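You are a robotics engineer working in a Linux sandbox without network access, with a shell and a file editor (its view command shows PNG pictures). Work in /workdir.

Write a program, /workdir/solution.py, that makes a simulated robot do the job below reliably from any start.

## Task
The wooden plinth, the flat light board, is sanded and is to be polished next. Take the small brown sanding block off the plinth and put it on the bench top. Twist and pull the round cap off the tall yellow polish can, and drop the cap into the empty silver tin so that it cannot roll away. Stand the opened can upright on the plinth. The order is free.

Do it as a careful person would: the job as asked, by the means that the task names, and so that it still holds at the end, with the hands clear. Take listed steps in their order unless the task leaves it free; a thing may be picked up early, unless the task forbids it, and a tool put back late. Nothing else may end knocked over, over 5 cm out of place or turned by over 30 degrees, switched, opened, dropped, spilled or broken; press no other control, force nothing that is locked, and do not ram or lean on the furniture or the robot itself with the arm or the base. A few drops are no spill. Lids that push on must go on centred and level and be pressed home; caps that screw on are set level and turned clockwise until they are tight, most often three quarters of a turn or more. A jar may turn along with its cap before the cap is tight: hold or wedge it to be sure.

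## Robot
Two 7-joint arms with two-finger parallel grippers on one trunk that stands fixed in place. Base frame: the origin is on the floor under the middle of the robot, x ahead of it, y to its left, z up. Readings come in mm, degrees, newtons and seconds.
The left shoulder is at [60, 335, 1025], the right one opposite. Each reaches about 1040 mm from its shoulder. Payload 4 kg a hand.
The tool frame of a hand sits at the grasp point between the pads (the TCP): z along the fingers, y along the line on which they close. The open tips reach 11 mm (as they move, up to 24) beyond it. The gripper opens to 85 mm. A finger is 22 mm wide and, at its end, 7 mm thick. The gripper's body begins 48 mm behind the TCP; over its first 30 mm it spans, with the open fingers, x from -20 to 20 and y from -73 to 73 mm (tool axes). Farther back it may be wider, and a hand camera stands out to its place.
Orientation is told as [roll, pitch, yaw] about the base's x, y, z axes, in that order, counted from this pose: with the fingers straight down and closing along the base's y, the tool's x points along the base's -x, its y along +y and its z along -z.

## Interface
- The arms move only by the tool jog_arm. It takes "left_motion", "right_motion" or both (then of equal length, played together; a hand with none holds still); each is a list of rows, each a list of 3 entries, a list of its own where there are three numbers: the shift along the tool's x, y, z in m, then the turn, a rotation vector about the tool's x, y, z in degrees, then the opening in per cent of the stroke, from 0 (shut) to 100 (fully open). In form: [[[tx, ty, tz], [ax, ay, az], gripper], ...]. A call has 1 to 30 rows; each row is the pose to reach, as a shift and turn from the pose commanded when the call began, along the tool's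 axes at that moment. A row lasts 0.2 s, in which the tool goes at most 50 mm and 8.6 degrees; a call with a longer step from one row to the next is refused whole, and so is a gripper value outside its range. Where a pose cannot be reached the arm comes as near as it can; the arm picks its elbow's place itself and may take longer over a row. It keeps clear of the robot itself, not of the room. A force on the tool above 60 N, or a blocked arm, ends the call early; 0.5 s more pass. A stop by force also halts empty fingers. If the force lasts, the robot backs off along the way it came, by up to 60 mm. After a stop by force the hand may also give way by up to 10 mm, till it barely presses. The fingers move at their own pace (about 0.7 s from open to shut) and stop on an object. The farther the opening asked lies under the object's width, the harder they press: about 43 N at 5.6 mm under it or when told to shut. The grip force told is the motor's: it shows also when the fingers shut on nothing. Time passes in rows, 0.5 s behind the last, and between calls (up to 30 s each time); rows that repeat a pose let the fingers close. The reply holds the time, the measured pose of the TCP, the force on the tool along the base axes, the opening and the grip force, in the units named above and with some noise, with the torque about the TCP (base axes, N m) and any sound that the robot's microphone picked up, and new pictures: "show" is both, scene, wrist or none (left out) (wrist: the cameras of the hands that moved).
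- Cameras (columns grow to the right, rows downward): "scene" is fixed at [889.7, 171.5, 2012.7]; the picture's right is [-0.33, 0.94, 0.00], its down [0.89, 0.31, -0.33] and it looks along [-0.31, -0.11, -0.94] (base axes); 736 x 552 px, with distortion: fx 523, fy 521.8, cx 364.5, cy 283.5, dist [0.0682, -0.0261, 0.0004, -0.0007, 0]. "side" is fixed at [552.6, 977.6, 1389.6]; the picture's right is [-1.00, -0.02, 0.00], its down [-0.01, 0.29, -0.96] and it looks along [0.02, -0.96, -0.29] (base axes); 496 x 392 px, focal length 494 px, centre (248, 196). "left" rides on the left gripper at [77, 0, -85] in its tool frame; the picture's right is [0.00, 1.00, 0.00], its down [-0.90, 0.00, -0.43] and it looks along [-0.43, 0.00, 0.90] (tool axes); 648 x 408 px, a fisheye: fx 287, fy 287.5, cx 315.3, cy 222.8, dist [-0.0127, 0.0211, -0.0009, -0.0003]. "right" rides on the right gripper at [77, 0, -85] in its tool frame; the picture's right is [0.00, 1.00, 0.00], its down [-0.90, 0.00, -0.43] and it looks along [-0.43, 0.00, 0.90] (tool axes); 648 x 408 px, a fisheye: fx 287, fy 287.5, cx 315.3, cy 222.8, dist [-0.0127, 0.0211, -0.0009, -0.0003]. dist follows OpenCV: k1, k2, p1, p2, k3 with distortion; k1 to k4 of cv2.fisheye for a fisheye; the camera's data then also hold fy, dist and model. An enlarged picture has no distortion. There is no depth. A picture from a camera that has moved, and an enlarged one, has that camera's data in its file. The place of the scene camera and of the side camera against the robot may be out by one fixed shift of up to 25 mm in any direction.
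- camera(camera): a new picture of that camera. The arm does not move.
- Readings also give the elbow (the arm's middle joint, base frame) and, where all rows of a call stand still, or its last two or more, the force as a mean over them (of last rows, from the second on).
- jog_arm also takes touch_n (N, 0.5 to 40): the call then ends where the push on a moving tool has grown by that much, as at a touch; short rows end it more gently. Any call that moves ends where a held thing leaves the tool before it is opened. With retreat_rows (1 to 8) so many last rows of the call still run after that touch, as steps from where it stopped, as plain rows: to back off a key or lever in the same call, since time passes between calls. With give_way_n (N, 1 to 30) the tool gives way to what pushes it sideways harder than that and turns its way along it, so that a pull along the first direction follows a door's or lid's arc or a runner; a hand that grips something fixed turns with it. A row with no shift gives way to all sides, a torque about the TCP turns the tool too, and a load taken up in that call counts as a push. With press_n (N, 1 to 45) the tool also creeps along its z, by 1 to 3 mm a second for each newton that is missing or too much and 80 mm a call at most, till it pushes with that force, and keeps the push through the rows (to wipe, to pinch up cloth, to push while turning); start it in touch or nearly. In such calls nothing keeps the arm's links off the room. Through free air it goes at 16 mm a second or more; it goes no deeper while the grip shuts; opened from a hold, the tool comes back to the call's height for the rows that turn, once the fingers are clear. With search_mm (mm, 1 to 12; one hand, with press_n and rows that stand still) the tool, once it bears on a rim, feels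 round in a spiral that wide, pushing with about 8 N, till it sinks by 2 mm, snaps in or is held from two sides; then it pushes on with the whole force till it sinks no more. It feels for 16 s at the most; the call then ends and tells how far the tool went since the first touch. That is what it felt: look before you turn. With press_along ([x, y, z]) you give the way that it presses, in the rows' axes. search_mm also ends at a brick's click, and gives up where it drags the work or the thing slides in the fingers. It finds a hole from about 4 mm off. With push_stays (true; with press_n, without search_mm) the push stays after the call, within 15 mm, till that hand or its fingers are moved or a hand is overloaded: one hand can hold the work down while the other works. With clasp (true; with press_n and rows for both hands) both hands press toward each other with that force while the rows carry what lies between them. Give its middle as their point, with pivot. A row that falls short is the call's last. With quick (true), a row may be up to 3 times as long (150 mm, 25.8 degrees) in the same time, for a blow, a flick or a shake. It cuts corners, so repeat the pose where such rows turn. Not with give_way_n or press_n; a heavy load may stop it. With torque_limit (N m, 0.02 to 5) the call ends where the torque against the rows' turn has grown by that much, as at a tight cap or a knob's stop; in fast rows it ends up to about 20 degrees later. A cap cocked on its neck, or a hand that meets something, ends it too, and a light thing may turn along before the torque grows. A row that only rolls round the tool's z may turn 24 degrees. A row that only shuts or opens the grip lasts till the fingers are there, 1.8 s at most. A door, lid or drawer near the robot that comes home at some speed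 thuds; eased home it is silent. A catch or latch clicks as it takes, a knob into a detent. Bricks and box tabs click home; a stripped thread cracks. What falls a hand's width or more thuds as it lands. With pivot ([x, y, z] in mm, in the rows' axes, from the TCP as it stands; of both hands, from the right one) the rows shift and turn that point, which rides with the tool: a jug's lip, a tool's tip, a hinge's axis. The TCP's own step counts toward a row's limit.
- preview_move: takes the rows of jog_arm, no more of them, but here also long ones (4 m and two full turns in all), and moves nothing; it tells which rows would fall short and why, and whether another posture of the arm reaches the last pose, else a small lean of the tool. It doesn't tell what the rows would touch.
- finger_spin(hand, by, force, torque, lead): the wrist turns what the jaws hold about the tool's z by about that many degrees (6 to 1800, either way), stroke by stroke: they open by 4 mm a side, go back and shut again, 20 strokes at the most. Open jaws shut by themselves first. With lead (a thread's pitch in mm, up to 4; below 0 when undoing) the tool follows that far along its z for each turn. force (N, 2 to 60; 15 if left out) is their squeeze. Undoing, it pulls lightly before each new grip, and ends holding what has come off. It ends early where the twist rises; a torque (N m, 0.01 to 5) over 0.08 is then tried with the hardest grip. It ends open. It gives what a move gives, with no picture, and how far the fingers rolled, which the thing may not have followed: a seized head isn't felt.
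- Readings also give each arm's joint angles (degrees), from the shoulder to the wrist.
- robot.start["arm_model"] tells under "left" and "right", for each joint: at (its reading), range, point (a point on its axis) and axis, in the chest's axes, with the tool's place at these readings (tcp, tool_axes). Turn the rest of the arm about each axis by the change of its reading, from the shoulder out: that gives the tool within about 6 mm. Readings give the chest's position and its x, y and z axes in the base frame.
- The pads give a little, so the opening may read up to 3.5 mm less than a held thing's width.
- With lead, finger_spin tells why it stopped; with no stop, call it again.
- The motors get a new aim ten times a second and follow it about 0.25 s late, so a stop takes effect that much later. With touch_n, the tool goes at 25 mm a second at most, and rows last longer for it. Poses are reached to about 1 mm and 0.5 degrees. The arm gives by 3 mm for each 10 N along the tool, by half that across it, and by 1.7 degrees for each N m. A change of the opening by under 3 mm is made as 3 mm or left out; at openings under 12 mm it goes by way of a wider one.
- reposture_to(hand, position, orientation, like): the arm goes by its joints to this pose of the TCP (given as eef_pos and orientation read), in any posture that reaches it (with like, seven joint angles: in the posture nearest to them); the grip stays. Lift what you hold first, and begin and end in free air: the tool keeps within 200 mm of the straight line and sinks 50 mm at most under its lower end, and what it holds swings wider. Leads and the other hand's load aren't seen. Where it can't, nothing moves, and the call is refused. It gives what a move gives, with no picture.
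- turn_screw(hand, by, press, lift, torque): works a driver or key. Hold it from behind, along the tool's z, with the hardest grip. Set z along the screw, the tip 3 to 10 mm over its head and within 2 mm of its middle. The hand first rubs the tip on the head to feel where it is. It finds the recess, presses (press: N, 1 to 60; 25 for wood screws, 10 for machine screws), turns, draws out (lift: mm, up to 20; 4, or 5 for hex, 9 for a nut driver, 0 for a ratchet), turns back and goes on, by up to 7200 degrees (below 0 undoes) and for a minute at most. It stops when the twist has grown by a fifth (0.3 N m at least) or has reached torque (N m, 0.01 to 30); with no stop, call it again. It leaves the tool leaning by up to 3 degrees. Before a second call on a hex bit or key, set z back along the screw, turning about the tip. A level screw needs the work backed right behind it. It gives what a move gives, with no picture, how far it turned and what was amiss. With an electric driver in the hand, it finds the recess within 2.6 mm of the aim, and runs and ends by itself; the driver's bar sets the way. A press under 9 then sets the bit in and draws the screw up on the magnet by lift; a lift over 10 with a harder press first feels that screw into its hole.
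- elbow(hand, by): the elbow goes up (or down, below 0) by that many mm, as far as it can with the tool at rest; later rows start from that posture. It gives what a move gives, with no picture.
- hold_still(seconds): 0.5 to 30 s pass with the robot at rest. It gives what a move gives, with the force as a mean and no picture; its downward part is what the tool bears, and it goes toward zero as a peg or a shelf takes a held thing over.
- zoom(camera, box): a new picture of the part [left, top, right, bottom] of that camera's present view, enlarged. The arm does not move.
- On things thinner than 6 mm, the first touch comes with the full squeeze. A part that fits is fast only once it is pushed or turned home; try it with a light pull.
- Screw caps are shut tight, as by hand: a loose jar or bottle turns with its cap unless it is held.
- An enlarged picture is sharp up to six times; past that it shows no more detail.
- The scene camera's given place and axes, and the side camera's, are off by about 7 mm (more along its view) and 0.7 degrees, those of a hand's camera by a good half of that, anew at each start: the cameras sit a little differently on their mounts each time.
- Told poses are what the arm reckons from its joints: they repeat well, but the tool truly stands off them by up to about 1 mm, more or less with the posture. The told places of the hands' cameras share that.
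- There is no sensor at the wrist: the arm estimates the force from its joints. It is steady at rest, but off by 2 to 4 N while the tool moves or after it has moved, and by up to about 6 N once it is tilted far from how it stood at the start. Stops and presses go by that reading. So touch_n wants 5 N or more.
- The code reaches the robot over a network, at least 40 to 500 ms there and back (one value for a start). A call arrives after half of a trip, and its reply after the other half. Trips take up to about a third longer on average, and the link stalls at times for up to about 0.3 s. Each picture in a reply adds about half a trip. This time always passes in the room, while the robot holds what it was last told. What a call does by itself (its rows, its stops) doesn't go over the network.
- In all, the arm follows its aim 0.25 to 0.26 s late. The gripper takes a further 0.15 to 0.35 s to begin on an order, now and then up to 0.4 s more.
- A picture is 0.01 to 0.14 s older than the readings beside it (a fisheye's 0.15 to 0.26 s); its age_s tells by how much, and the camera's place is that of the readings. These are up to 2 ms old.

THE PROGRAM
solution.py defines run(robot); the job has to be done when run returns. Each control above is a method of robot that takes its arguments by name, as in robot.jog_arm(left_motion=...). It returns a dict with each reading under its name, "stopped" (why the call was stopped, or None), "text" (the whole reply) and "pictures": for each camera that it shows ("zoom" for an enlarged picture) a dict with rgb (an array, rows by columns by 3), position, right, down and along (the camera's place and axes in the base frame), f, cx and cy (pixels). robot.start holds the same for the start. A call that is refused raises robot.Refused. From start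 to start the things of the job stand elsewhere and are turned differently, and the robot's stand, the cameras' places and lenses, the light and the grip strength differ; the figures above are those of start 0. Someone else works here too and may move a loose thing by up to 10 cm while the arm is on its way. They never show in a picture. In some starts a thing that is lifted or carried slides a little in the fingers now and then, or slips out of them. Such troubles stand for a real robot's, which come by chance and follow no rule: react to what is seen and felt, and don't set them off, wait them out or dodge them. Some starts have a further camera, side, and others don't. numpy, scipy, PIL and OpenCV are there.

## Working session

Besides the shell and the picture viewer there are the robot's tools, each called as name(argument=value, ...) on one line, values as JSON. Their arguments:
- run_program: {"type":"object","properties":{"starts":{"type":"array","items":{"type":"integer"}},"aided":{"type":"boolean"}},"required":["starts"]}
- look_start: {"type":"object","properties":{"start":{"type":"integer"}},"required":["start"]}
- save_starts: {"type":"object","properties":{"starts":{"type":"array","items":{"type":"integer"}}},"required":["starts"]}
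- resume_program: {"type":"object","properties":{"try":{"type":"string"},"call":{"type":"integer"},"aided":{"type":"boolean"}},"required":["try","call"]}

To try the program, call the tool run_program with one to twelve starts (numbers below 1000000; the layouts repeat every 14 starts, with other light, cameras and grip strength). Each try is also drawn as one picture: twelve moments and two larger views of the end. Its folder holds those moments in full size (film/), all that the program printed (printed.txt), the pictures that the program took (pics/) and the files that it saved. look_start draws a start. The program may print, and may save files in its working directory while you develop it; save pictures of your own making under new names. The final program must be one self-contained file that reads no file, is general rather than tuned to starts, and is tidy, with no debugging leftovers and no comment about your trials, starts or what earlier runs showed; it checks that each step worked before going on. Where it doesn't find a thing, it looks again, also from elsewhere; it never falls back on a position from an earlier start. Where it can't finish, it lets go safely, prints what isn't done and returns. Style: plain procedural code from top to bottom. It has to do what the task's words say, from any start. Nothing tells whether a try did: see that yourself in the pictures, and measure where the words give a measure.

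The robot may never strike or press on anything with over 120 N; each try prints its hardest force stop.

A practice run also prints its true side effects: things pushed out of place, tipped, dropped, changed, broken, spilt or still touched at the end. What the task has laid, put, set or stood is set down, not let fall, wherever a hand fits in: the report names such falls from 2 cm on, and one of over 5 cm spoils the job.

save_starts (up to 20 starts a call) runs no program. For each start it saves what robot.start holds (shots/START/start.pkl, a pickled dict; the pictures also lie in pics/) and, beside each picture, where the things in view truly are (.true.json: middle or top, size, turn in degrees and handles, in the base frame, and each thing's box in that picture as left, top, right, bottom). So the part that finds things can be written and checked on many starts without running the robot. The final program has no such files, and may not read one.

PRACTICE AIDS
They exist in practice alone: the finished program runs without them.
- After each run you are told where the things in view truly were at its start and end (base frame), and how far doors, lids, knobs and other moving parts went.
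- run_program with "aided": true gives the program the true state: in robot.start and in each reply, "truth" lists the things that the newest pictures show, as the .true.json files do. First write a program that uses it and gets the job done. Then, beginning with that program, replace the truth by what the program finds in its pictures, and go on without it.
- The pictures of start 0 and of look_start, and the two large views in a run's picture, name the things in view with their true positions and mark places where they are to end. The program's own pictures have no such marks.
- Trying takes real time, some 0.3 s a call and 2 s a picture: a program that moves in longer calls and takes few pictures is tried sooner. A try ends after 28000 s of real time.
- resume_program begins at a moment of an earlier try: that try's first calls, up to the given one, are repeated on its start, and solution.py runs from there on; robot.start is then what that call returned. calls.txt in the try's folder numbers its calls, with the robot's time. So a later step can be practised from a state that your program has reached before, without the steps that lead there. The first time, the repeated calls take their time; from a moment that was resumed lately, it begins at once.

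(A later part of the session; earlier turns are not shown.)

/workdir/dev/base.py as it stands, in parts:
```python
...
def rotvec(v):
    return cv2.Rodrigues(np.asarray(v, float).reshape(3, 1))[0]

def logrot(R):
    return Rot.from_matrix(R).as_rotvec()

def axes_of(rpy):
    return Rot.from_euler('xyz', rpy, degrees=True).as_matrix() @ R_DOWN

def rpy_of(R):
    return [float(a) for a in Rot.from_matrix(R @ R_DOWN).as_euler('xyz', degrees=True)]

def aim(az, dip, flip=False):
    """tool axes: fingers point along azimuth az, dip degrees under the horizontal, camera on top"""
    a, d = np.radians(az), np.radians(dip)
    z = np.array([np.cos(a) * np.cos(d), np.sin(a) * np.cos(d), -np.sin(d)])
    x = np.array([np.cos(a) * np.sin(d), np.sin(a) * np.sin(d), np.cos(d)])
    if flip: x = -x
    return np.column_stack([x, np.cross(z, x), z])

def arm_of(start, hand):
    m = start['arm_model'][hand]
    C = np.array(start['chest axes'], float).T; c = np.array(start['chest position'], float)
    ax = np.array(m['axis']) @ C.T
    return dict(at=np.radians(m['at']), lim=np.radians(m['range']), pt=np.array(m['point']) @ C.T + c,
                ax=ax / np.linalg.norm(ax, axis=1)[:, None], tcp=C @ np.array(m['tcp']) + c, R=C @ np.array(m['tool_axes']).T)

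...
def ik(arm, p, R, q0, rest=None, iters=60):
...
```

```bash
cd /workdir && cat > dev/mot.py <<'EOF'

import pickle
S = {}
def note(r):
    S['now'] = r
    return r
def pose(hand):
    r = S['now']
    return np.array(r[hand + '_eef_pos'], float), axes_of(r[hand + '_orientation'])
def rows_to(hand, targets, grip, step=35.0, turn=7.0):
    p0, R0 = pose(hand); rows = []; p, R = p0, R0
    for q, Q in targets:
        w = logrot(R.T @ Q)
        n = int(max(1, np.ceil(np.linalg.norm(q - p) / step), np.ceil(np.degrees(np.linalg.norm(w)) / turn)))
        for k in range(1, n + 1):
            rows.append([(R0.T @ (p + (q - p) * k / n - p0) / 1000).tolist(), np.degrees(logrot(R0.T @ R @ rotvec(w * k / n))).tolist(), float(grip)])
        p, R = q, Q
    return rows
def move(robot, hand, p, R, grip, step=35.0, turn=7.0, **kw):
    while True:
        rows = rows_to(hand, [(np.array(p, float), R)], grip, step, turn)
        r = note(robot.jog_arm(**{hand + '_motion': rows[:30]}, **kw))
        if len(rows) <= 30 or r['stopped']: break
    say(hand, 'move', p)
    return r
def say(hand, what, p=None):
    r = S['now']
    print(what, hand, None if p is None else np.round(p, 1), '->', r[hand + '_eef_pos'], r[hand + '_orientation'], 'F', r[hand + '_force'], 'T', r[hand + '_torque'], 'w', r[hand + '_gripper_width'], r[hand + '_gripper_force'], 'q', r[hand + '_joint angles'], 't', r['clock'], r['stopped'])
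def repost(robot, hand, p, R, like=None):
    arm = arm_of(robot.start, hand)
    if like is None:
        s = -1 if hand == 'left' else 1
        az = np.arctan2(p[1] - arm['pt'][1][1], p[0] - 60)
        rest = np.array([s * az, 0.4, 0, 1.4, 0, 0.5, 0])
        q, e = ik(arm, np.array(p, float), R, rest, rest); like = np.degrees(q).tolist()
        print('ik', np.round(like), e)
    r = note(robot.reposture_to(hand=hand, position=[float(v) for v in p], orientation=rpy_of(R), like=like))
    say(hand, 'reposture', p); print(r['text'][:300])
    return r
def keep(name, r):
    pickle.dump(r, open(name + '.pkl', 'wb'))
EOF
cat > dev/e1.py <<'EOF'

def run(robot):
    note(robot.start)
    repost(robot, 'left', [560, 300, 1300], aim(0, 0))
    repost(robot, 'right', [560, 60, 1300], aim(90, 0))
    r = robot.camera(camera='right'); keep('a', r); print(r['text'])
    r = robot.camera(camera='left'); keep('b', r)
    r = robot.camera(camera='side'); keep('c', r)
    r = robot.camera(camera='scene'); keep('d', r)
    r = robot.zoom(camera='side', box=[180, 30, 460, 240]); keep('e', r); print(r['text'])
    r = robot.zoom(camera='right', box=[200, 0, 520, 240]); keep('f', r)
    print({k: v for k, v in r['pictures']['zoom'].items() if k != 'rgb'}, r['pictures']['zoom']['rgb'].shape)
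EOF
cat dev/base.py dev/mot.py dev/e1.py > solution.py
```

```text
(no output)
```

run_program(starts=[0], aided=true)

```text
start 0: the program ran to its end; ended at 16 s after 8 calls; force stops 0; side effects: none; picture: runs/002_start0/film.png
truly, at the start (base frame, mm): small sanding block middle [820.0, 110.0, 920.0], turned -180.0 degrees; side bench top top [838.0, -370.0, 880.0], turned -90.0 degrees; furniture polish can middle [568.0, -172.0, 977.0], turned 99.0 degrees; lid middle [568.0, -172.0, 1070.0], turned 99.0 degrees; quench tin middle [850.0, -258.0, 937.0], turned 132.0 degrees; wooden plinth middle [820.0, 110.0, 892.0], turned -180.0 degrees; vice screw bar middle [458.0, 370.0, 926.0], turned to -0.0 degrees (shut 0.0, open 200.0); vice jaw middle [533.0, 370.0, 950.0], slid to -0.0 (shut 0.0, open 80.0)
truly, at the end (base frame, mm): small sanding block middle [820.0, 110.0, 920.0], turned -180.0 degrees; side bench top top [838.0, -370.0, 880.0], turned -90.0 degrees; furniture polish can middle [568.0, -172.0, 977.0], turned 99.0 degrees; lid middle [568.0, -172.0, 1070.0], turned 99.0 degrees; quench tin middle [850.0, -258.0, 937.0], turned 132.0 degrees; wooden plinth middle [820.0, 110.0, 892.0], turned -180.0 degrees; vice jaw middle [533.0, 370.0, 950.0], slid to -0.0 (shut 0.0, open 80.0); vice screw bar middle [458.0, 370.0, 926.0], turned to -0.0 degrees (shut 0.0, open 200.0)
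truly, parts that move: vice screw bar turns from 0 (shut) to 200 (open) degrees: -0 at the start, -0 to -0 on the way, -0 at the end; vice jaw slides from 0 (shut) to 80 (open) mm: -0 at the start, -0 to -0 on the way, -0 at the end
ik [ -5. -12. -10. 128. -12. -26.   9.] 2.3371882017178684e-15
solution.py:98: UserWarning: Gimbal lock detected. Setting third angle to zero since it is not possible to uniquely determine all angles.
  repost(robot, 'left', [560, 300, 1300], aim(0, 0))
reposture left [ 560  300 1300] -> [559.9, 299.7, 1299.5] [-40.4, 90.0, 139.5] F [4.7, 1.5, 2.7] T [0.02, 0.61, 0.49] w 85.1 0.0 q [-7.0, -12.5, -12.0, 127.7, -11.0, -25.5, 7.4] t 8.6 None
clock: 8.6
left_eef_pos: [559.9, 299.7, 1299.5]
left_orientation: [-40.4, 90.0, 139.5]
left_force: [4.7, 1.5, 2.7]
left_torque: [0.02, 0.61, 0.49]
left_gripper_width: 85.1
left_gripper_force: 0.0
left_joint angles: [-7.0, -12.5, -12.0, 127.7, -11.0, -25.5, 7.4]
left_elbow: [-31.9, 324.0, 1435.0]
rig
ik [-26.  63. -98.  76.  -8.  37.  68.] 2.198499693156318e-15
solution.py:99: UserWarning: Gimbal lock detected. Setting third angle to zero since it is not possible to uniquely determine all angles.
  repost(robot, 'right', [560, 60, 1300], aim(90, 0))
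reposture right [ 560   60 1300] -> [560.2, 59.6, 1300.0] [-46.1, 90.0, -135.9] F [-2.6, 2.3, -1.7] T [0.17, -0.03, -0.65] w 85.1 0.1 q [-22.9, 43.6, -64.1, 76.2, -56.7, 51.6, 98.7] t 14.6 None
clock: 14.6
left_eef_pos: [559.8, 299.6, 1300.0]
left_orientation: [-49.5, 90.0, 130.4]
left_force: [3.5, 1.6, 3.6]
left_torque: [-0.09, 0.75, 0.52]
left_gripper_width: 85.1
left_gripper_force: 0.0
left_joint angles: [-7.0, -12.5, -12.0, 127.7, -11.0, -25.5, 7.4]
left_elbow: [-33.1, 324.1, 1435.0]
r
taken
1.77 times; it has an f, cx and cy of its own
{'position': array([ 560.4,  -24.6, 1377. ]), 'right': array([ 1.0e+00,  1.3e-03, -7.0e-04]), 'down': array([-1.000e-04, -4.315e-01, -9.021e-01]), 'along': array([-0.0015,  0.9021, -0.4315]), 'f': 379.2, 'cx': 207.2, 'cy': 549.4, 'age_s': 0.191} (648, 648, 3)
```

```bash
cd /workdir/runs/002_start0; ls . pics film; cat calls.txt; ls ..
```

```text
.:
a.pkl
b.pkl
c.pkl
calls.txt
d.pkl
e.pkl
f.pkl
film
film.png
pics
printed.txt
solution.py

film:
00_0s.png
01_0s.png
02_9s.png
03_9s.png
04_9s.png
05_15s.png
06_15s.png
07_15s.png
08_15s.png
09_15s.png
10_16s.png
11_16s.png

pics:
000_left.json
000_left.png
000_right.json
000_right.png
000_scene.json
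000_scene.png
000_side.json
000_side.png
005_right.json
005_right.png
006_left.json
006_left.png
007_side.json
007_side.png
008_scene.json
008_scene.png
009_zoom.json
009_zoom.png
010_zoom.json
010_zoom.png
1 8.6 s reposture_to
2 14.6 s reposture_to
3 14.7 s camera
4 14.9 s camera
5 15.1 s camera
6 15.3 s camera
7 15.5 s zoom
8 15.7 s zoom
002_start0
```

View /workdir/runs/002_start0/film.png

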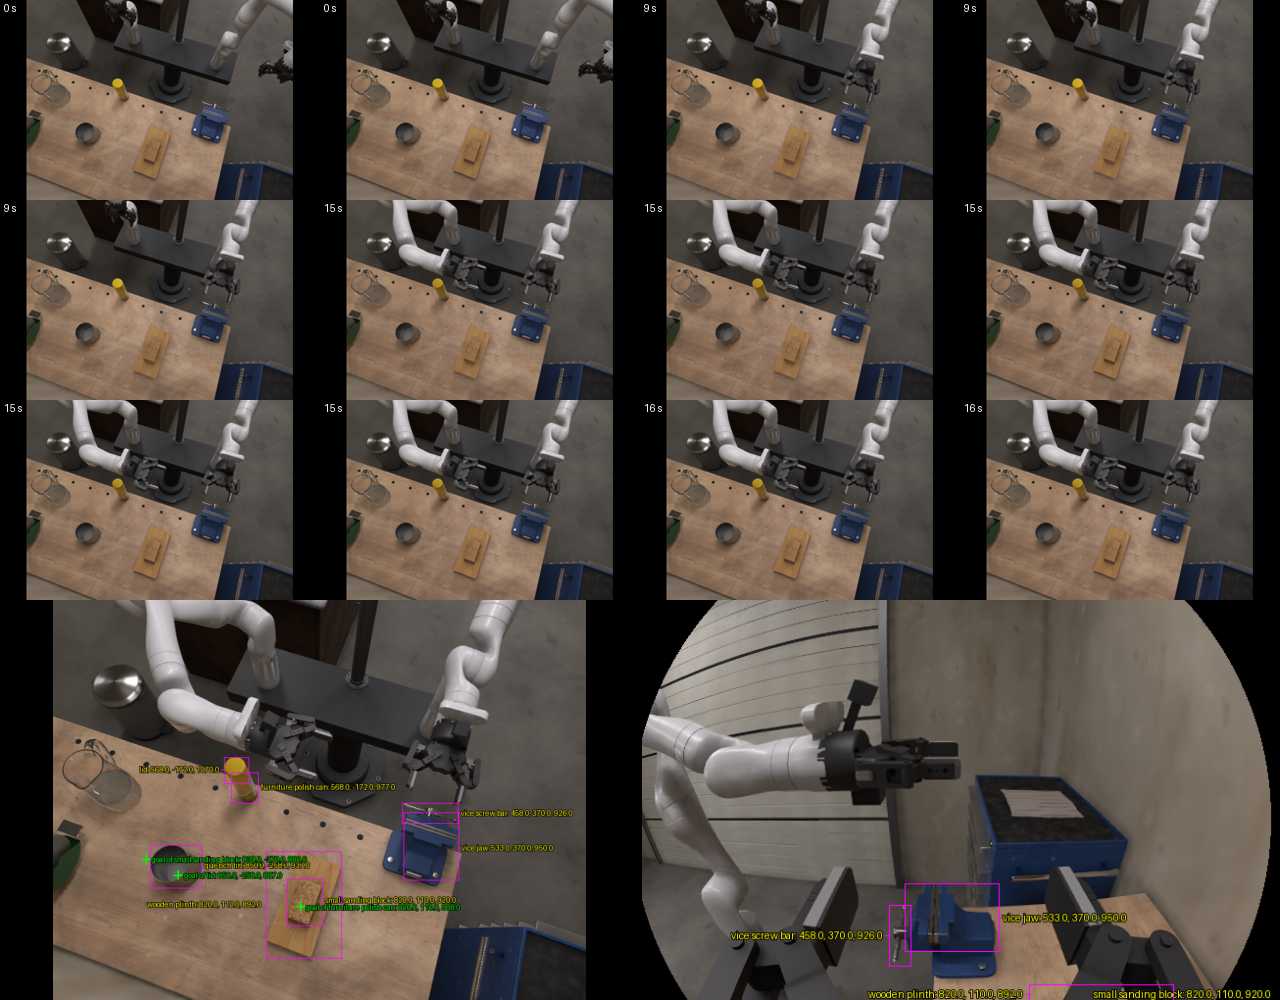

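```bash
cd /workdir && cat > dev/cam.py <<'EOF'

def project(cam, pts):
    """pixels of points in the base frame"""
    d = (np.asarray(pts, float) - cam['position']) @ np.array([cam['right'], cam['down'], cam['along']]).T
    k = cam.get('dist')
    if cam.get('model') == 'fisheye':
        r = np.hypot(d[..., 0], d[..., 1]) + 1e-9
        t = np.arctan2(r, d[..., 2]); t2 = t * t
        s = t * (1 + t2 * (k[0] + t2 * (k[1] + t2 * (k[2] + t2 * k[3])))) / r
        x, y = d[..., 0] * s, d[..., 1] * s
    else:
        z = np.maximum(d[..., 2], 1.0)
        x, y = d[..., 0] / z, d[..., 1] / z
        if k is not None:
            r2 = np.minimum(x * x + y * y, 1.5)
            s = 1 + r2 * (k[0] + r2 * (k[1] + r2 * k[4]))
            x, y = x * s + 2 * k[2] * x * y + k[3] * (r2 + 2 * x * x), y * s + k[2] * (r2 + 2 * y * y) + 2 * k[3] * x * y
    return np.stack([cam['cx'] + cam['f'] * x, cam['cy'] + cam.get('fy', cam['f']) * y], -1)
EOF
cat > dev/t_grid.py <<'EOF'
import pickle
exec(open('dev/base.py').read()); exec(open('dev/cam.py').read())
r=pickle.load(open('runs/002_start0/f.pkl','rb')); cam=r['pictures']['zoom']
p=np.array(r['left_eef_pos']); R=axes_of(r['left_orientation'])
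im=cv2.resize(cv2.convertScaleAbs(cam['rgb'][:,:,::-1],alpha=1.8),None,fx=2,fy=2,interpolation=cv2.INTER_CUBIC)
for x in range(-60,121,20):
    a=(project(cam,[p+R@[x,0,-300],p+R@[x,0,40]])*2).astype(int); cv2.line(im,tuple(a[0]),tuple(a[1]),(0,255,0),1); cv2.putText(im,str(x),tuple(a[1]),0,.5,(0,0,255))
for z in range(-300,41,20):
    a=(project(cam,[p+R@[-60,0,z],p+R@[120,0,z]])*2).astype(int); cv2.line(im,tuple(a[0]),tuple(a[1]),(0,255,0),1); cv2.putText(im,str(z),tuple(a[1]),0,.4,(0,0,255))
cv2.imwrite('view/g.png',im)
r=pickle.load(open('runs/002_start0/e.pkl','rb')); cam=r['pictures']['zoom']
im=cv2.resize(cv2.convertScaleAbs(cam['rgb'][:,:,::-1],alpha=1.8),None,fx=2,fy=2,interpolation=cv2.INTER_CUBIC)
cv2.imwrite('view/g2.png',im)
EOF
python3 dev/t_grid.py
```

```text
Traceback (most recent call last):
  File "/workdir/dev/t_grid.py", line 4, in <module>
    p=np.array(r['left_eef_pos']); R=axes_of(r['left_orientation'])
               ~^^^^^^^^^^^^^^^^
KeyError: 'left_eef_pos'
```

View /workdir/view/g.png

```text
The path /workdir/view/g.png does not exist. Please provide a valid path.
```

View /workdir/view/g2.png

```text
The path /workdir/view/g2.png does not exist. Please provide a valid path.
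```

```bash
cd /workdir && sed -i "s|^p=np.array(r\['left_eef_pos'\]); R=axes_of(r\['left_orientation'\])|print(r.keys()); r=pickle.load(open('runs/002_start0/a.pkl','rb')); print(r.keys()); p=np.array(r['left_eef_pos']); R=axes_of(r['left_orientation'])|" dev/t_grid.py && python3 dev/t_grid.py
```

```text
dict_keys(['stopped', 'text', '1.32 times; it has an f, cx and cy of its own', 'truth', 'pictures'])
dict_keys(['stopped', 'text', 'taken', 'truth', 'pictures'])Traceback (most recent call last):
  File "/workdir/dev/t_grid.py", line 4, in <module>
    print(r.keys()); r=pickle.load(open('runs/002_start0/a.pkl','rb')); print(r.keys()); p=np.array(r['left_eef_pos']); R=axes_of(r['left_orientation'])
                                                                                                    ~^^^^^^^^^^^^^^^^
KeyError: 'left_eef_pos'
```

View /workdir/view/g.png

```text
The path /workdir/view/g.png does not exist. Please provide a valid path.
```

View /workdir/view/g2.png

```text
The path /workdir/view/g2.png does not exist. Please provide a valid path.
```

```bash
cd /workdir && sed -i "s|^print(r.keys()).*|p=np.array([559.8,299.6,1300.]); R=aim(0,0)|" dev/t_grid.py && python3 dev/t_grid.py
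```

```text
(no output)
```

View /workdir/view/g.png

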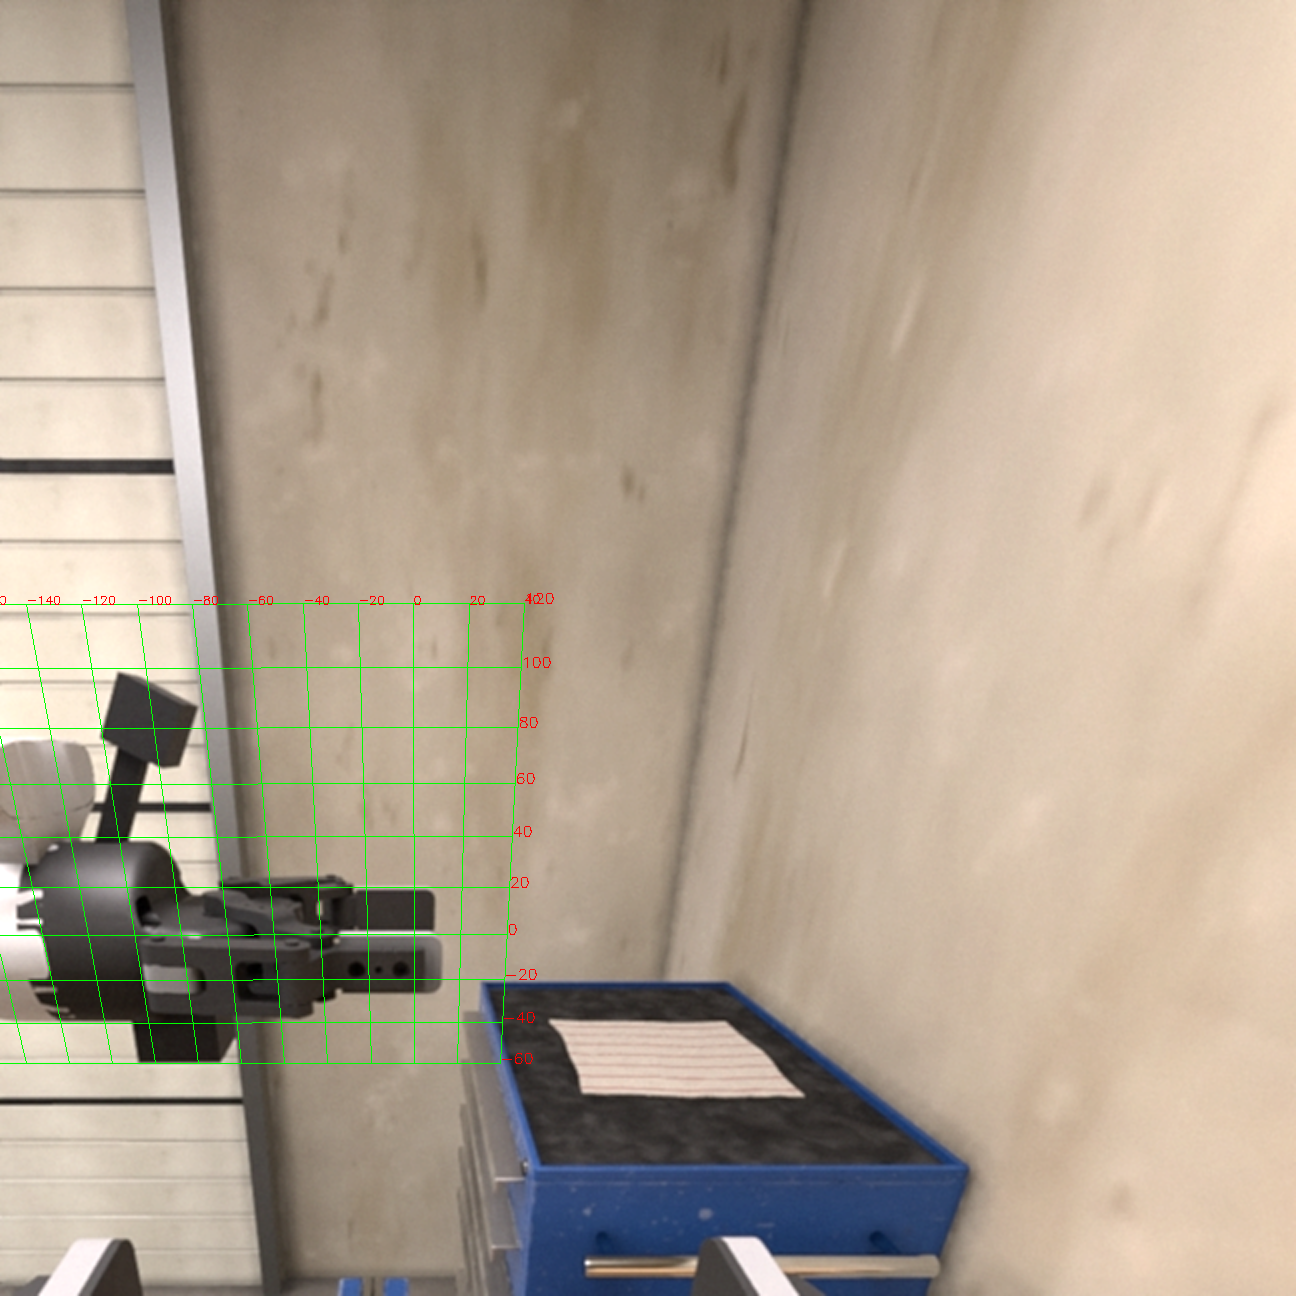

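View /workdir/view/g2.png

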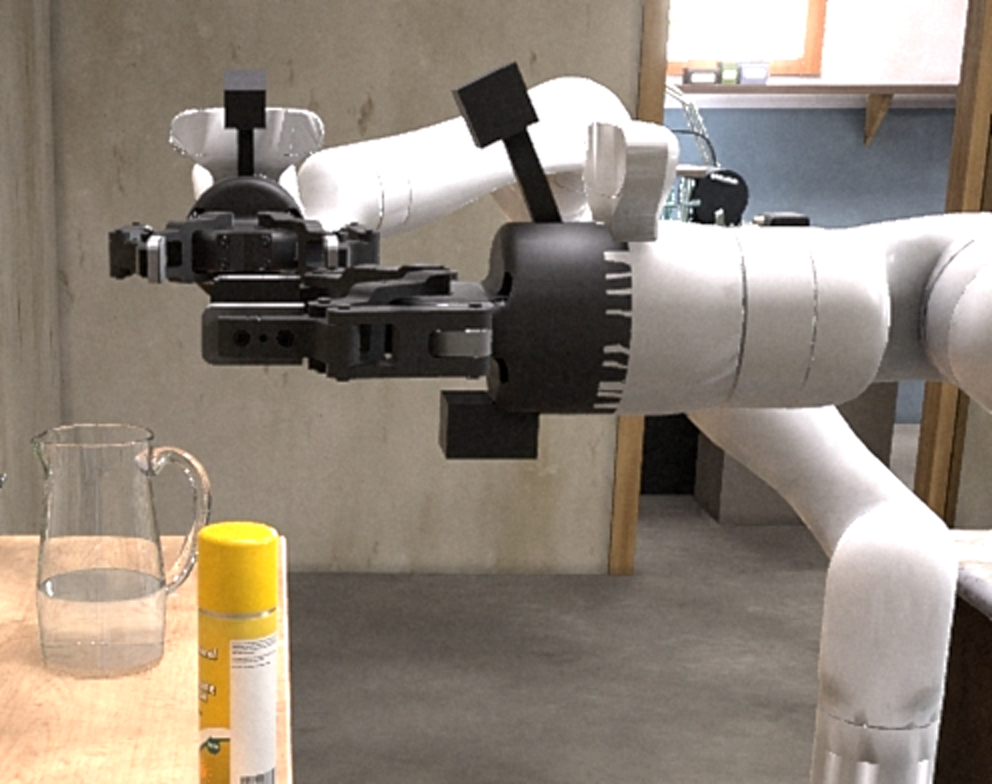

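```bash
cd /workdir && cat > dev/e2.py <<'EOF'

def truth(r, names=('furniture polish can', 'lid')):
    for t in r['truth']:
        if t['name'] in names: print('   T', {k: v for k, v in t.items() if k != 'box'})
def run(robot):
    note(robot.start)
    T = {t['name']: t for t in robot.start['truth']}
    print(T['lid'])
    c = np.array(T['furniture polish can']['centre'])
    azl = np.degrees(np.arctan2(c[1] - 335, c[0] - 60)); azr = np.degrees(np.arctan2(c[1] + 335, c[0] - 60))
    RL = aim(azl, 15); RR = aim(azr - 15, 50)
    pl = np.array([c[0], c[1], 945.]); pr = np.array([c[0], c[1], 1072.])
    back = np.array([RL[0, 2], RL[1, 2], 0]); back /= np.linalg.norm(back)
    repost(robot, 'right', [400, -400, 1300], aim(0, 50))
    repost(robot, 'left', pl - 120 * back + [0, 0, 280], RL)
    r = move(robot, 'left', pl - 120 * back, RL, 100, show='wrist'); keep('l1', r)
    r = move(robot, 'left', pl, RL, 100, step=15, show='wrist'); keep('l2', r); truth(r)
    r = move(robot, 'left', pl, RL, 0, show='both'); keep('l3', r); truth(r)
    r = move(robot, 'right', pr - 130 * RR[:, 2], RR, 100, show='wrist'); keep('r1', r)
    r = move(robot, 'right', pr, RR, 100, step=15, show='wrist'); keep('r2', r); print(r['text'])
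    r = move(robot, 'right', pr, RR, 0, show='both'); keep('r3', r); truth(r)
    for a in (5, 10, 20, 30):
        r = move(robot, 'right', pr, aim(azr - 15 + a, 50), 0, turn=3, show='scene'); truth(r); say('left', '   ')
    for z in (3, 6, 9, 12, 16, 20, 30, 50):
        r = move(robot, 'right', pr + [0, 0, z], aim(azr + 15, 50), 0, step=3, show='scene'); truth(r); say('left', '   ')
        print([l for l in r['text'].split('\n') if not l.startswith(('left_', 'right_', 'chest', 'clock'))])
    r = move(robot, 'right', pr + [0, 0, 80], aim(azr + 15, 50), 0, show='both'); keep('r4', r)
    keep('l4', robot.camera(camera='left'))
EOF
cat dev/base.py dev/mot.py dev/e2.py > solution.py
```

```text
(no output)
```

run_program(starts=[0], aided=true)

```text
start 0: the program ran to its end; ended at 46 s after 22 calls; force stops 0; side effects: polish is still touched; polish/cap is still touched; picture: runs/003_start0/film.png
truly, at the start (base frame, mm): small sanding block middle [820.0, 110.0, 920.0], turned -180.0 degrees; side bench top top [838.0, -370.0, 880.0], turned -90.0 degrees; furniture polish can middle [568.0, -172.0, 977.0], turned 99.0 degrees; lid middle [568.0, -172.0, 1070.0], turned 99.0 degrees; quench tin middle [850.0, -258.0, 937.0], turned 132.0 degrees; wooden plinth middle [820.0, 110.0, 892.0], turned -180.0 degrees; vice screw bar middle [458.0, 370.0, 926.0], turned to -0.0 degrees (shut 0.0, open 200.0); vice jaw middle [533.0, 370.0, 950.0], slid to -0.0 (shut 0.0, open 80.0)
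truly, at the end (base frame, mm): small sanding block middle [820.0, 110.0, 920.0], turned -180.0 degrees; side bench top top [838.0, -370.0, 880.0], turned -90.0 degrees; furniture polish can middle [567.0, -173.0, 978.0], turned 99.0 degrees; lid middle [568.0, -172.0, 1149.0], turned 128.0 degrees; quench tin middle [850.0, -258.0, 937.0], turned 132.0 degrees; wooden plinth middle [820.0, 110.0, 892.0], turned -180.0 degrees; water jug middle [678.0, -550.0, 985.0], turned -150.0 degrees
truly, parts that move: vice screw bar turns from 0 (shut) to 200 (open) degrees: -0 at the start, -0 to -0 on the way, -0 at the end; vice jaw slides from 0 (shut) to 80 (open) mm: -0 at the start, -0 to -0 on the way, -0 at the end; left side bench drawer slides from 0 (shut) to 385 (open) mm: 0 at the start, 0 to 0 on the way, 0 at the end
-0.3, 113.0, 1.4, -53.5, -0.3] t 39.6 None
["right joints allow a turn about the tool's z of: [210.0, -210.0]", 'heard: pop']
move right [ 568. -172. 1092.] -> [567.7, -172.1, 1092.5] [-0.3, 40.1, -147.4] F [-3.5, 1.2, 0.1] T [-0.2, -0.31, -0.55] w 56.3 41.8 q [-45.7, 17.6, -68.3, 102.8, 10.1, 31.5, 10.1] t 40.7 None
   T {'name': 'furniture polish can', 'centre': [567.0, -173.0, 978.0], 'size': [57.0, 57.0, 195.0], 'yaw': 99.0, 'tilt': 0, 'foot_top_z': [880.0, 1075.0]}
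   T {'name': 'lid', 'centre': [568.0, -172.0, 1090.0], 'size': [57.0, 57.0, 52.0], 'yaw': 128.0, 'tilt': 0, 'foot_top_z': [1063.0, 1116.0]}
    left None -> [568.2, -172.4, 945.4] [-0.8, 74.9, 134.1] F [1.9, 0.5, 1.8] T [0.37, 0.47, -0.08] w 56.3 42.4 q [44.1, 45.7, -0.1, 113.0, 1.1, -53.6, -0.1] t 40.7 None
["right joints allow a turn about the tool's z of: [210.0, -210.0]"]
move right [ 568. -172. 1102.] -> [568.8, -171.8, 1102.0] [0.4, 40.0, -147.0] F [-3.8, 0.3, -2.0] T [0.04, -0.5, -0.48] w 56.3 42.2 q [-45.7, 16.9, -68.5, 101.3, 9.9, 33.3, 10.2] t 42.2 None
   T {'name': 'furniture polish can', 'centre': [567.0, -173.0, 978.0], 'size': [57.0, 57.0, 195.0], 'yaw': 99.0, 'tilt': 0, 'foot_top_z': [880.0, 1076.0]}
   T {'name': 'lid', 'centre': [569.0, -172.0, 1099.0], 'size': [57.0, 57.0, 52.0], 'yaw': 128.0, 'tilt': 0, 'foot_top_z': [1073.0, 1125.0]}
    left None -> [568.2, -172.6, 945.7] [-0.7, 75.0, 134.1] F [1.5, 0.8, 2.0] T [0.39, 0.5, -0.05] w 56.3 42.8 q [44.1, 45.7, -0.1, 112.9, 1.1, -53.6, -0.1] t 42.2 None
["right joints allow a turn about the tool's z of: [210.0, -210.0]"]
move right [ 568. -172. 1122.] -> [567.6, -172.1, 1121.7] [0.4, 40.0, -147.0] F [-2.8, 0.3, -2.5] T [0.02, -0.39, -0.34] w 56.3 41.7 q [-47.6, 15.9, -70.4, 98.6, 8.2, 36.8, 11.4] t 44.3 None
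   T {'name': 'furniture polish can', 'centre': [567.0, -173.0, 978.0], 'size': [57.0, 57.0, 195.0], 'yaw': 99.0, 'tilt': 0, 'foot_top_z': [880.0, 1076.0]}
   T {'name': 'lid', 'centre': [568.0, -172.0, 1119.0], 'size': [57.0, 57.0, 52.0], 'yaw': 128.0, 'tilt': 0, 'foot_top_z': [1093.0, 1145.0]}
    left None -> [568.2, -172.6, 945.6] [-0.7, 75.0, 134.1] F [1.5, 0.8, 2.1] T [0.4, 0.51, -0.05] w 56.3 42.5 q [44.1, 45.7, -0.1, 112.9, 1.1, -53.6, -0.1] t 44.3 None
["right joints allow a turn about the tool's z of: [210.0, -210.0]"]
move right [ 568. -172. 1152.] -> [567.6, -172.0, 1152.4] [-0.2, 40.1, -147.4] F [-2.5, -0.3, -1.3] T [0.04, -0.32, -0.38] w 56.3 42.4 q [-49.5, 15.0, -72.3, 93.9, 6.1, 42.2, 12.5] t 45.2 None
```

```bash
cd /workdir/runs/003_start0; sed -e "s/'size': \[[^]]*\], //" printed.txt | grep -v "^left_\|^rig\|^clock" | cut -c1-230 | head -70; ls pics
```

```text
{'name': 'lid', 'centre': [568.0, -172.0, 1070.0], 'yaw': 99.0, 'tilt': 0, 'foot_top_z': [1044.0, 1096.0]}
ik [ -6. -20.  10.  88.  -7.  73.  16.] 2.307174007282067e-15
reposture right [ 400 -400 1300] -> [399.7, -399.8, 1299.6] [0.1, 40.0, 180.0] F [-2.5, 1.1, -0.4] T [-0.11, -0.32, -0.24] w 85.1 0.1 q [-4.3, -19.9, 10.9, 87.9, -6.6, 72.9, 15.6] t 7.2 None
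ik [ 43.   2.  -1. 115.   4. -12.  -4.] 2.2680933796626282e-14
reposture left [ 483.1  -87.2 1225. ] -> [482.7, -86.9, 1224.7] [-0.5, 74.8, 134.7] F [2.7, 0.1, 3.7] T [0.3, 0.59, 0.2] w 85.1 0.0 q [47.0, 1.7, 3.0, 114.6, 3.7, -11.2, -3.4] t 15.0 None
move left [483.1 -87.2 945. ] -> [483.4, -88.8, 945.2] [0.4, 75.2, 135.5] F [1.1, 3.4, 3.6] T [0.21, 0.48, -0.08] w 85.1 0.1 q [43.5, 41.9, -0.9, 135.3, 0.5, -72.3, 0.5] t 17.2 None
move left [ 568. -172.  945.] -> [567.8, -171.7, 944.5] [0.4, 75.0, 135.5] F [3.7, 0.9, 3.0] T [0.23, 0.6, -0.01] w 85.1 0.2 q [44.2, 45.9, -0.2, 113.1, 0.6, -53.9, -0.2] t 19.5 None
   T {'name': 'furniture polish can', 'centre': [568.0, -172.0, 977.0], 'yaw': 99.0, 'tilt': 0, 'foot_top_z': [880.0, 1075.0]}
   T {'name': 'lid', 'centre': [568.0, -172.0, 1070.0], 'yaw': 99.0, 'tilt': 0, 'foot_top_z': [1044.0, 1096.0]}
move left [ 568. -172.  945.] -> [568.3, -172.3, 946.0] [0.7, 75.0, 135.4] F [3.7, 1.1, 2.3] T [0.12, 0.53, 0.06] w 56.3 42.6 q [43.8, 45.7, -0.3, 112.9, 1.5, -53.6, -0.5] t 21.5 None
   T {'name': 'furniture polish can', 'centre': [568.0, -173.0, 978.0], 'yaw': 98.0, 'tilt': 0, 'foot_top_z': [880.0, 1075.0]}
   T {'name': 'lid', 'centre': [568.0, -173.0, 1070.0], 'yaw': 98.0, 'tilt': 0, 'foot_top_z': [1044.0, 1096.0]}
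move right [ 484.5 -176.1 1171.6] -> [485.4, -175.8, 1172.2] [-0.3, 39.8, -177.5] F [-2.7, -2.1, 0.5] T [0.22, -0.29, 0.02] w 85.1 0.0 q [-8.0, -6.3, -34.6, 101.1, 16.1, 48.5, -31.9] t 23.9 None
move right [ 568. -172. 1072.] -> [567.9, -172.0, 1071.9] [0.1, 40.2, -177.1] F [-3.4, -1.2, 1.1] T [0.08, -0.23, -0.17] w 85.1 0.1 q [-3.3, 10.2, -33.6, 106.4, 41.1, 33.9, -53.5] t 26.5 None
chest position: [0.1, 0.2, 1024.9]
chest axes: [[1.0, 0.0, 0.0], [0.0, 1.0, 0.0], [0.0, 0.0, 1.0]]
move right [ 568. -172. 1072.] -> [567.6, -172.3, 1072.6] [0.3, 39.9, -177.0] F [-3.5, -0.7, 0.6] T [0.02, -0.34, -0.22] w 56.3 41.8 q [-3.4, 10.3, -33.7, 106.0, 40.6, 34.5, -52.9] t 28.4 None
   T {'name': 'furniture polish can', 'centre': [568.0, -172.0, 978.0], 'yaw': 98.0, 'tilt': 0, 'foot_top_z': [880.0, 1075.0]}
   T {'name': 'lid', 'centre': [568.0, -172.0, 1070.0], 'yaw': 98.0, 'tilt': 0, 'foot_top_z': [1044.0, 1096.0]}
move right [ 568. -172. 1072.] -> [567.9, -173.0, 1072.7] [-0.1, 40.1, -172.7] F [-4.1, -0.9, 2.7] T [-0.14, -0.2, -0.4] w 56.3 41.9 q [-8.5, 9.7, -36.0, 107.0, 35.0, 30.5, -42.8] t 29.7 None
   T {'name': 'furniture polish can', 'centre': [568.0, -173.0, 978.0], 'yaw': 99.0, 'tilt': 0, 'foot_top_z': [880.0, 1075.0]}
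   T {'name': 'lid', 'centre': [568.0, -173.0, 1070.0], 'yaw': 103.0, 'tilt': 0, 'foot_top_z': [1044.0, 1096.0]}
    left None -> [568.9, -172.2, 946.0] [-0.5, 74.9, 134.9] F [3.7, 0.1, 4.6] T [0.29, 0.75, 0.52] w 56.3 42.7 q [44.5, 45.6, 0.0, 112.8, 0.2, -53.3, 0.1] t 29.7 None
move right [ 568. -172. 1072.] -> [567.6, -172.2, 1072.4] [0.3, 39.9, -167.3] F [-3.8, -2.1, 2.6] T [-0.08, -0.15, -0.29] w 56.3 42.3 q [-14.3, 9.8, -39.6, 107.2, 28.2, 28.2, -30.7] t 30.8 None
   T {'name': 'furniture polish can', 'centre': [568.0, -172.0, 978.0], 'yaw': 99.0, 'tilt': 0, 'foot_top_z': [880.0, 1075.0]}
   T {'name': 'lid', 'centre': [568.0, -172.0, 1070.0], 'yaw': 108.0, 'tilt': 0, 'foot_top_z': [1044.0, 1096.0]}
    left None -> [568.4, -171.6, 946.1] [0.6, 74.9, 135.9] F [5.2, 2.6, 5.8] T [0.37, 1.0, 0.18] w 56.3 42.4 q [44.3, 45.6, -0.1, 113.0, 0.3, -53.6, -0.2] t 30.8 None
move right [ 568. -172. 1072.] -> [567.5, -172.5, 1072.4] [0.1, 40.0, -157.6] F [-5.3, -2.1, 3.8] T [-0.37, -0.28, -0.5] w 56.3 42.0 q [-31.4, 12.4, -53.8, 107.0, 16.7, 26.1, -8.1] t 32.3 None
   T {'name': 'furniture polish can', 'centre': [568.0, -172.0, 978.0], 'yaw': 99.0, 'tilt': 0, 'foot_top_z': [880.0, 1075.0]}
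   T {'name': 'lid', 'centre': [568.0, -173.0, 1070.0], 'yaw': 118.0, 'tilt': 0, 'foot_top_z': [1044.0, 1096.0]}
    left None -> [568.3, -171.9, 946.1] [0.2, 74.9, 135.8] F [4.7, 2.5, 1.7] T [-0.09, 0.36, 0.08] w 56.3 42.7 q [44.6, 45.6, 0.0, 112.9, -0.3, -53.5, 0.1] t 32.3 None
move right [ 568. -172. 1072.] -> [568.7, -171.8, 1072.7] [0.0, 39.8, -147.1] F [-6.9, -2.7, 4.6] T [-0.24, -0.32, -0.8] w 56.3 42.0 q [-42.9, 18.6, -65.5, 104.9, 12.3, 28.6, 8.7] t 33.8 None
   T {'name': 'furniture polish can', 'centre': [568.0, -172.0, 978.0], 'yaw': 100.0, 'tilt': 0, 'foot_top_z': [880.0, 1075.0]}
   T {'name': 'lid', 'centre': [569.0, -172.0, 1070.0], 'yaw': 128.0, 'tilt': 0, 'foot_top_z': [1044.0, 1096.0]}
    left None -> [568.8, -171.3, 946.2] [0.8, 74.8, 136.5] F [4.9, 2.1, 2.1] T [0.02, 0.69, 0.54] w 56.3 42.7 q [44.5, 45.5, -0.1, 112.9, -0.2, -53.3, -0.1] t 33.8 None
move right [ 568. -172. 1075.] -> [567.7, -172.3, 1072.6] [0.1, 40.1, -146.4] F [-5.1, -2.2, 0.9] T [-0.4, -0.3, -0.45] w 56.3 42.0 q [-44.0, 18.9, -66.6, 105.2, 12.0, 28.3, 9.8] t 34.7 None
   T {'name': 'furniture polish can', 'centre': [568.0, -172.0, 978.0], 'yaw': 99.0, 'tilt': 0, 'foot_top_z': [880.0, 1075.0]}
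   T {'name': 'lid', 'centre': [568.0, -172.0, 1070.0], 'yaw': 129.0, 'tilt': 0, 'foot_top_z': [1044.0, 1096.0]}
    left None -> [568.2, -171.5, 946.1] [0.3, 74.9, 135.2] F [4.2, 4.5, 4.9] T [0.54, 0.82, 0.04] w 56.3 42.6 q [44.0, 45.6, -0.2, 113.0, 1.2, -53.6, -0.4] t 34.7 None
["right joints allow a turn about the tool's z of: [220.0, -210.0]"]
move right [ 568. -172. 1078.] -> [567.9, -172.5, 1074.1] [0.0, 39.8, -146.8] F [-3.9, -3.4, -6.6] T [-0.24, -0.56, -0.26] w 56.3 41.7 q [-43.8, 18.7, -66.4, 104.8, 11.9, 28.9, 9.4] t 35.9 None
   T {'name': 'furniture polish can', 'centre': [567.0, -173.0, 979.0], 'yaw': 99.0, 'tilt': 0, 'foot_top_z': [881.0, 1077.0]}
   T {'name': 'lid', 'centre': [568.0, -173.0, 1071.0], 'yaw': 129.0, 'tilt': 0, 'foot_top_z': [1045.0, 1097.0]}
    left None -> [567.7, -172.3, 947.6] [1.3, 74.9, 135.8] F [4.5, 4.4, 7.3] T [0.48, 1.07, -0.29] w 56.3 42.8 q [43.6, 45.4, -0.5, 113.0, 1.8, -53.3, -0.7] t 35.9 None
["right joints allow a turn about the tool's z of: [220.0, -210.0]"]
move right [ 568. -172. 1081.] -> [567.7, -173.2, 1078.3] [0.3, 40.0, -146.9] F [-3.5, -3.0, -11.1] T [-0.09, -0.65, -0.22] w 56.3 41.9 q [-44.2, 18.1, -66.6, 104.6, 11.6, 29.3, 9.4] t 37.2 None
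   T {'name': 'furniture polish can', 'centre': [568.0, -173.0, 983.0], 'yaw': 99.0, 'tilt': 0, 'foot_top_z': [886.0, 1081.0]}
   T {'name': 'lid', 'centre': [568.0, -173.0, 1075.0], 'yaw': 128.0, 'tilt': 0, 'foot_top_z': [1049.0, 1102.0]}
    left None -> [568.2, -173.3, 951.8] [1.0, 75.2, 135.4] F [3.3, 3.0, 8.2] T [0.35, 0.69, -0.2] w 56.3 42.5 q [43.6, 45.0, -0.4, 112.9, 1.8, -53.1, -0.6] t 37.2 None
["right joints allow a turn about the tool's z of: [220.0, -220.0]"]
move right [ 568. -172. 1084.] -> [567.9, -172.9, 1082.1] [0.5, 40.0, -147.1] F [-2.4, -3.7, -15.1] T [-0.4, -0.84, -0.23] w 56.3 42.4 q [-44.1, 17.6, -66.6, 104.2, 11.5, 29.7, 9.1] t 38.4 None
   T {'name': 'furniture polish can', 'centre': [568.0, -173.0, 987.0], 'yaw': 99.0, 'tilt': 0, 'foot_top_z': [889.0, 1085.0]}
   T {'name': 'lid', 'centre': [568.0, -173.0, 1079.0], 'yaw': 128.0, 'tilt': 0, 'foot_top_z': [1053.0, 1105.0]}
    left None -> [568.6, -173.1, 955.7] [1.0, 75.5, 135.4] F [2.5, 7.0, 15.9] T [0.33, 1.01, -0.41] w 56.3 42.8 q [43.5, 44.7, -0.5, 112.9, 2.0, -53.0, -0.7] t 38.4 None
["right joints allow a turn about the tool's z of: [210.0, -210.0]"]
move right [ 568. -172. 1088.] -> [569.3, -168.2, 1096.3] [-1.4, 40.5, -148.2] F [-3.5, 0.5, -0.2] T [-0.19, -0.37, -0.53] w 56.3 41.8 q [-45.5, 17.9, -68.6, 102.1, 9.7, 31.9, 9.9] t 39.6 None
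   T {'name': 'furniture polish can', 'centre': [566.0, -174.0, 978.0], 'yaw': 99.0, 'tilt': 0, 'foot_top_z': [880.0, 1075.0]}
   T {'name': 'lid', 'centre': [569.0, -168.0, 1093.0], 'yaw': 128.0, 'tilt': 1, 'foot_top_z': [1067.0, 1120.0]}
    left None -> [566.7, -173.3, 945.5] [-0.1, 74.9, 134.4] F [3.1, -0.2, 3.6] T [0.24, 0.65, -0.11] w 56.3 42.6 q [44.0, 45.7, -0.3, 113.0, 1.4, -53.5, -0.3] t 39.6 None
["right joints allow a turn about the tool's z of: [210.0, -210.0]", 'heard: pop']
move right [ 568. -172. 1092.] -> [567.7, -172.1, 1092.5] [-0.3, 40.1, -147.4] F [-3.5, 1.2, 0.1] T [-0.2, -0.31, -0.55] w 56.3 41.8 q [-45.7, 17.6, -68.3, 102.8, 10.1, 31.5, 10.1] t 40.7 None
   T {'name': 'furniture polish can', 'centre': [567.0, -173.0, 978.0], 'yaw': 99.0, 'tilt': 0, 'foot_top_z': [880.0, 1075.0]}
   T {'name': 'lid', 'centre': [568.0, -172.0, 1090.0], 'yaw': 128.0, 'tilt': 0, 'foot_top_z': [1063.0, 1116.0]}
    left None -> [568.2, -172.4, 945.4] [-0.8, 74.9, 134.1] F [1.9, 0.5, 1.8] T [0.37, 0.47, -0.08] w 56.3 42.4 q [44.1, 45.7, -0.1, 113.0, 1.1, -53.6, -0.1] t 40.7 None
["right joints allow a turn about the tool's z of: [210.0, -210.0]"]
move right [ 568. -172. 1102.] -> [568.8, -171.8, 1102.0] [0.4, 40.0, -147.0] F [-3.8, 0.3, -2.0] T [0.04, -0.5, -0.48] w 56.3 42.2 q [-45.7, 16.9, -68.5, 101.3, 9.9, 33.3, 10.2] t 42.2 None
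   T {'name': 'furniture polish can', 'centre': [567.0, -173.0, 978.0], 'yaw': 99.0, 'tilt': 0, 'foot_top_z': [880.0, 1076.0]}
   T {'name': 'lid', 'centre': [569.0, -172.0, 1099.0], 'yaw': 128.0, 'tilt': 0, 'foot_top_z': [1073.0, 1125.0]}
    left None -> [568.2, -172.6, 945.7] [-0.7, 75.0, 134.1] F [1.5, 0.8, 2.0] T [0.39, 0.5, -0.05] w 56.3 42.8 q [44.1, 45.7, -0.1, 112.9, 1.1, -53.6, -0.1] t 42.2 None
["right joints allow a turn about the tool's z of: [210.0, -210.0]"]
000_left.json
000_left.png
000_right.json
000_right.png
000_scene.json
000_scene.png
000_side.json
000_side.png
005_left.json
005_left.png
006_left.json
006_left.png
007_left.json
007_left.png
007_scene.json
007_scene.png
008_right.json
008_right.png
009_right.json
009_right.png
011_right.json
011_right.png
011_scene.json
011_scene.png
012_scene.json
012_scene.png
013_scene.json
013_scene.png
014_scene.json
014_scene.png
015_scene.json
015_scene.png
016_scene.json
016_scene.png
017_scene.json
017_scene.png
018_scene.json
018_scene.png
019_scene.json
019_scene.png
020_scene.json
020_scene.png
021_scene.json
021_scene.png
022_scene.json
022_scene.png
023_scene.json
023_scene.png
024_right.json
024_right.png
024_scene.json
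024_scene.png
025_left.json
025_left.png
```

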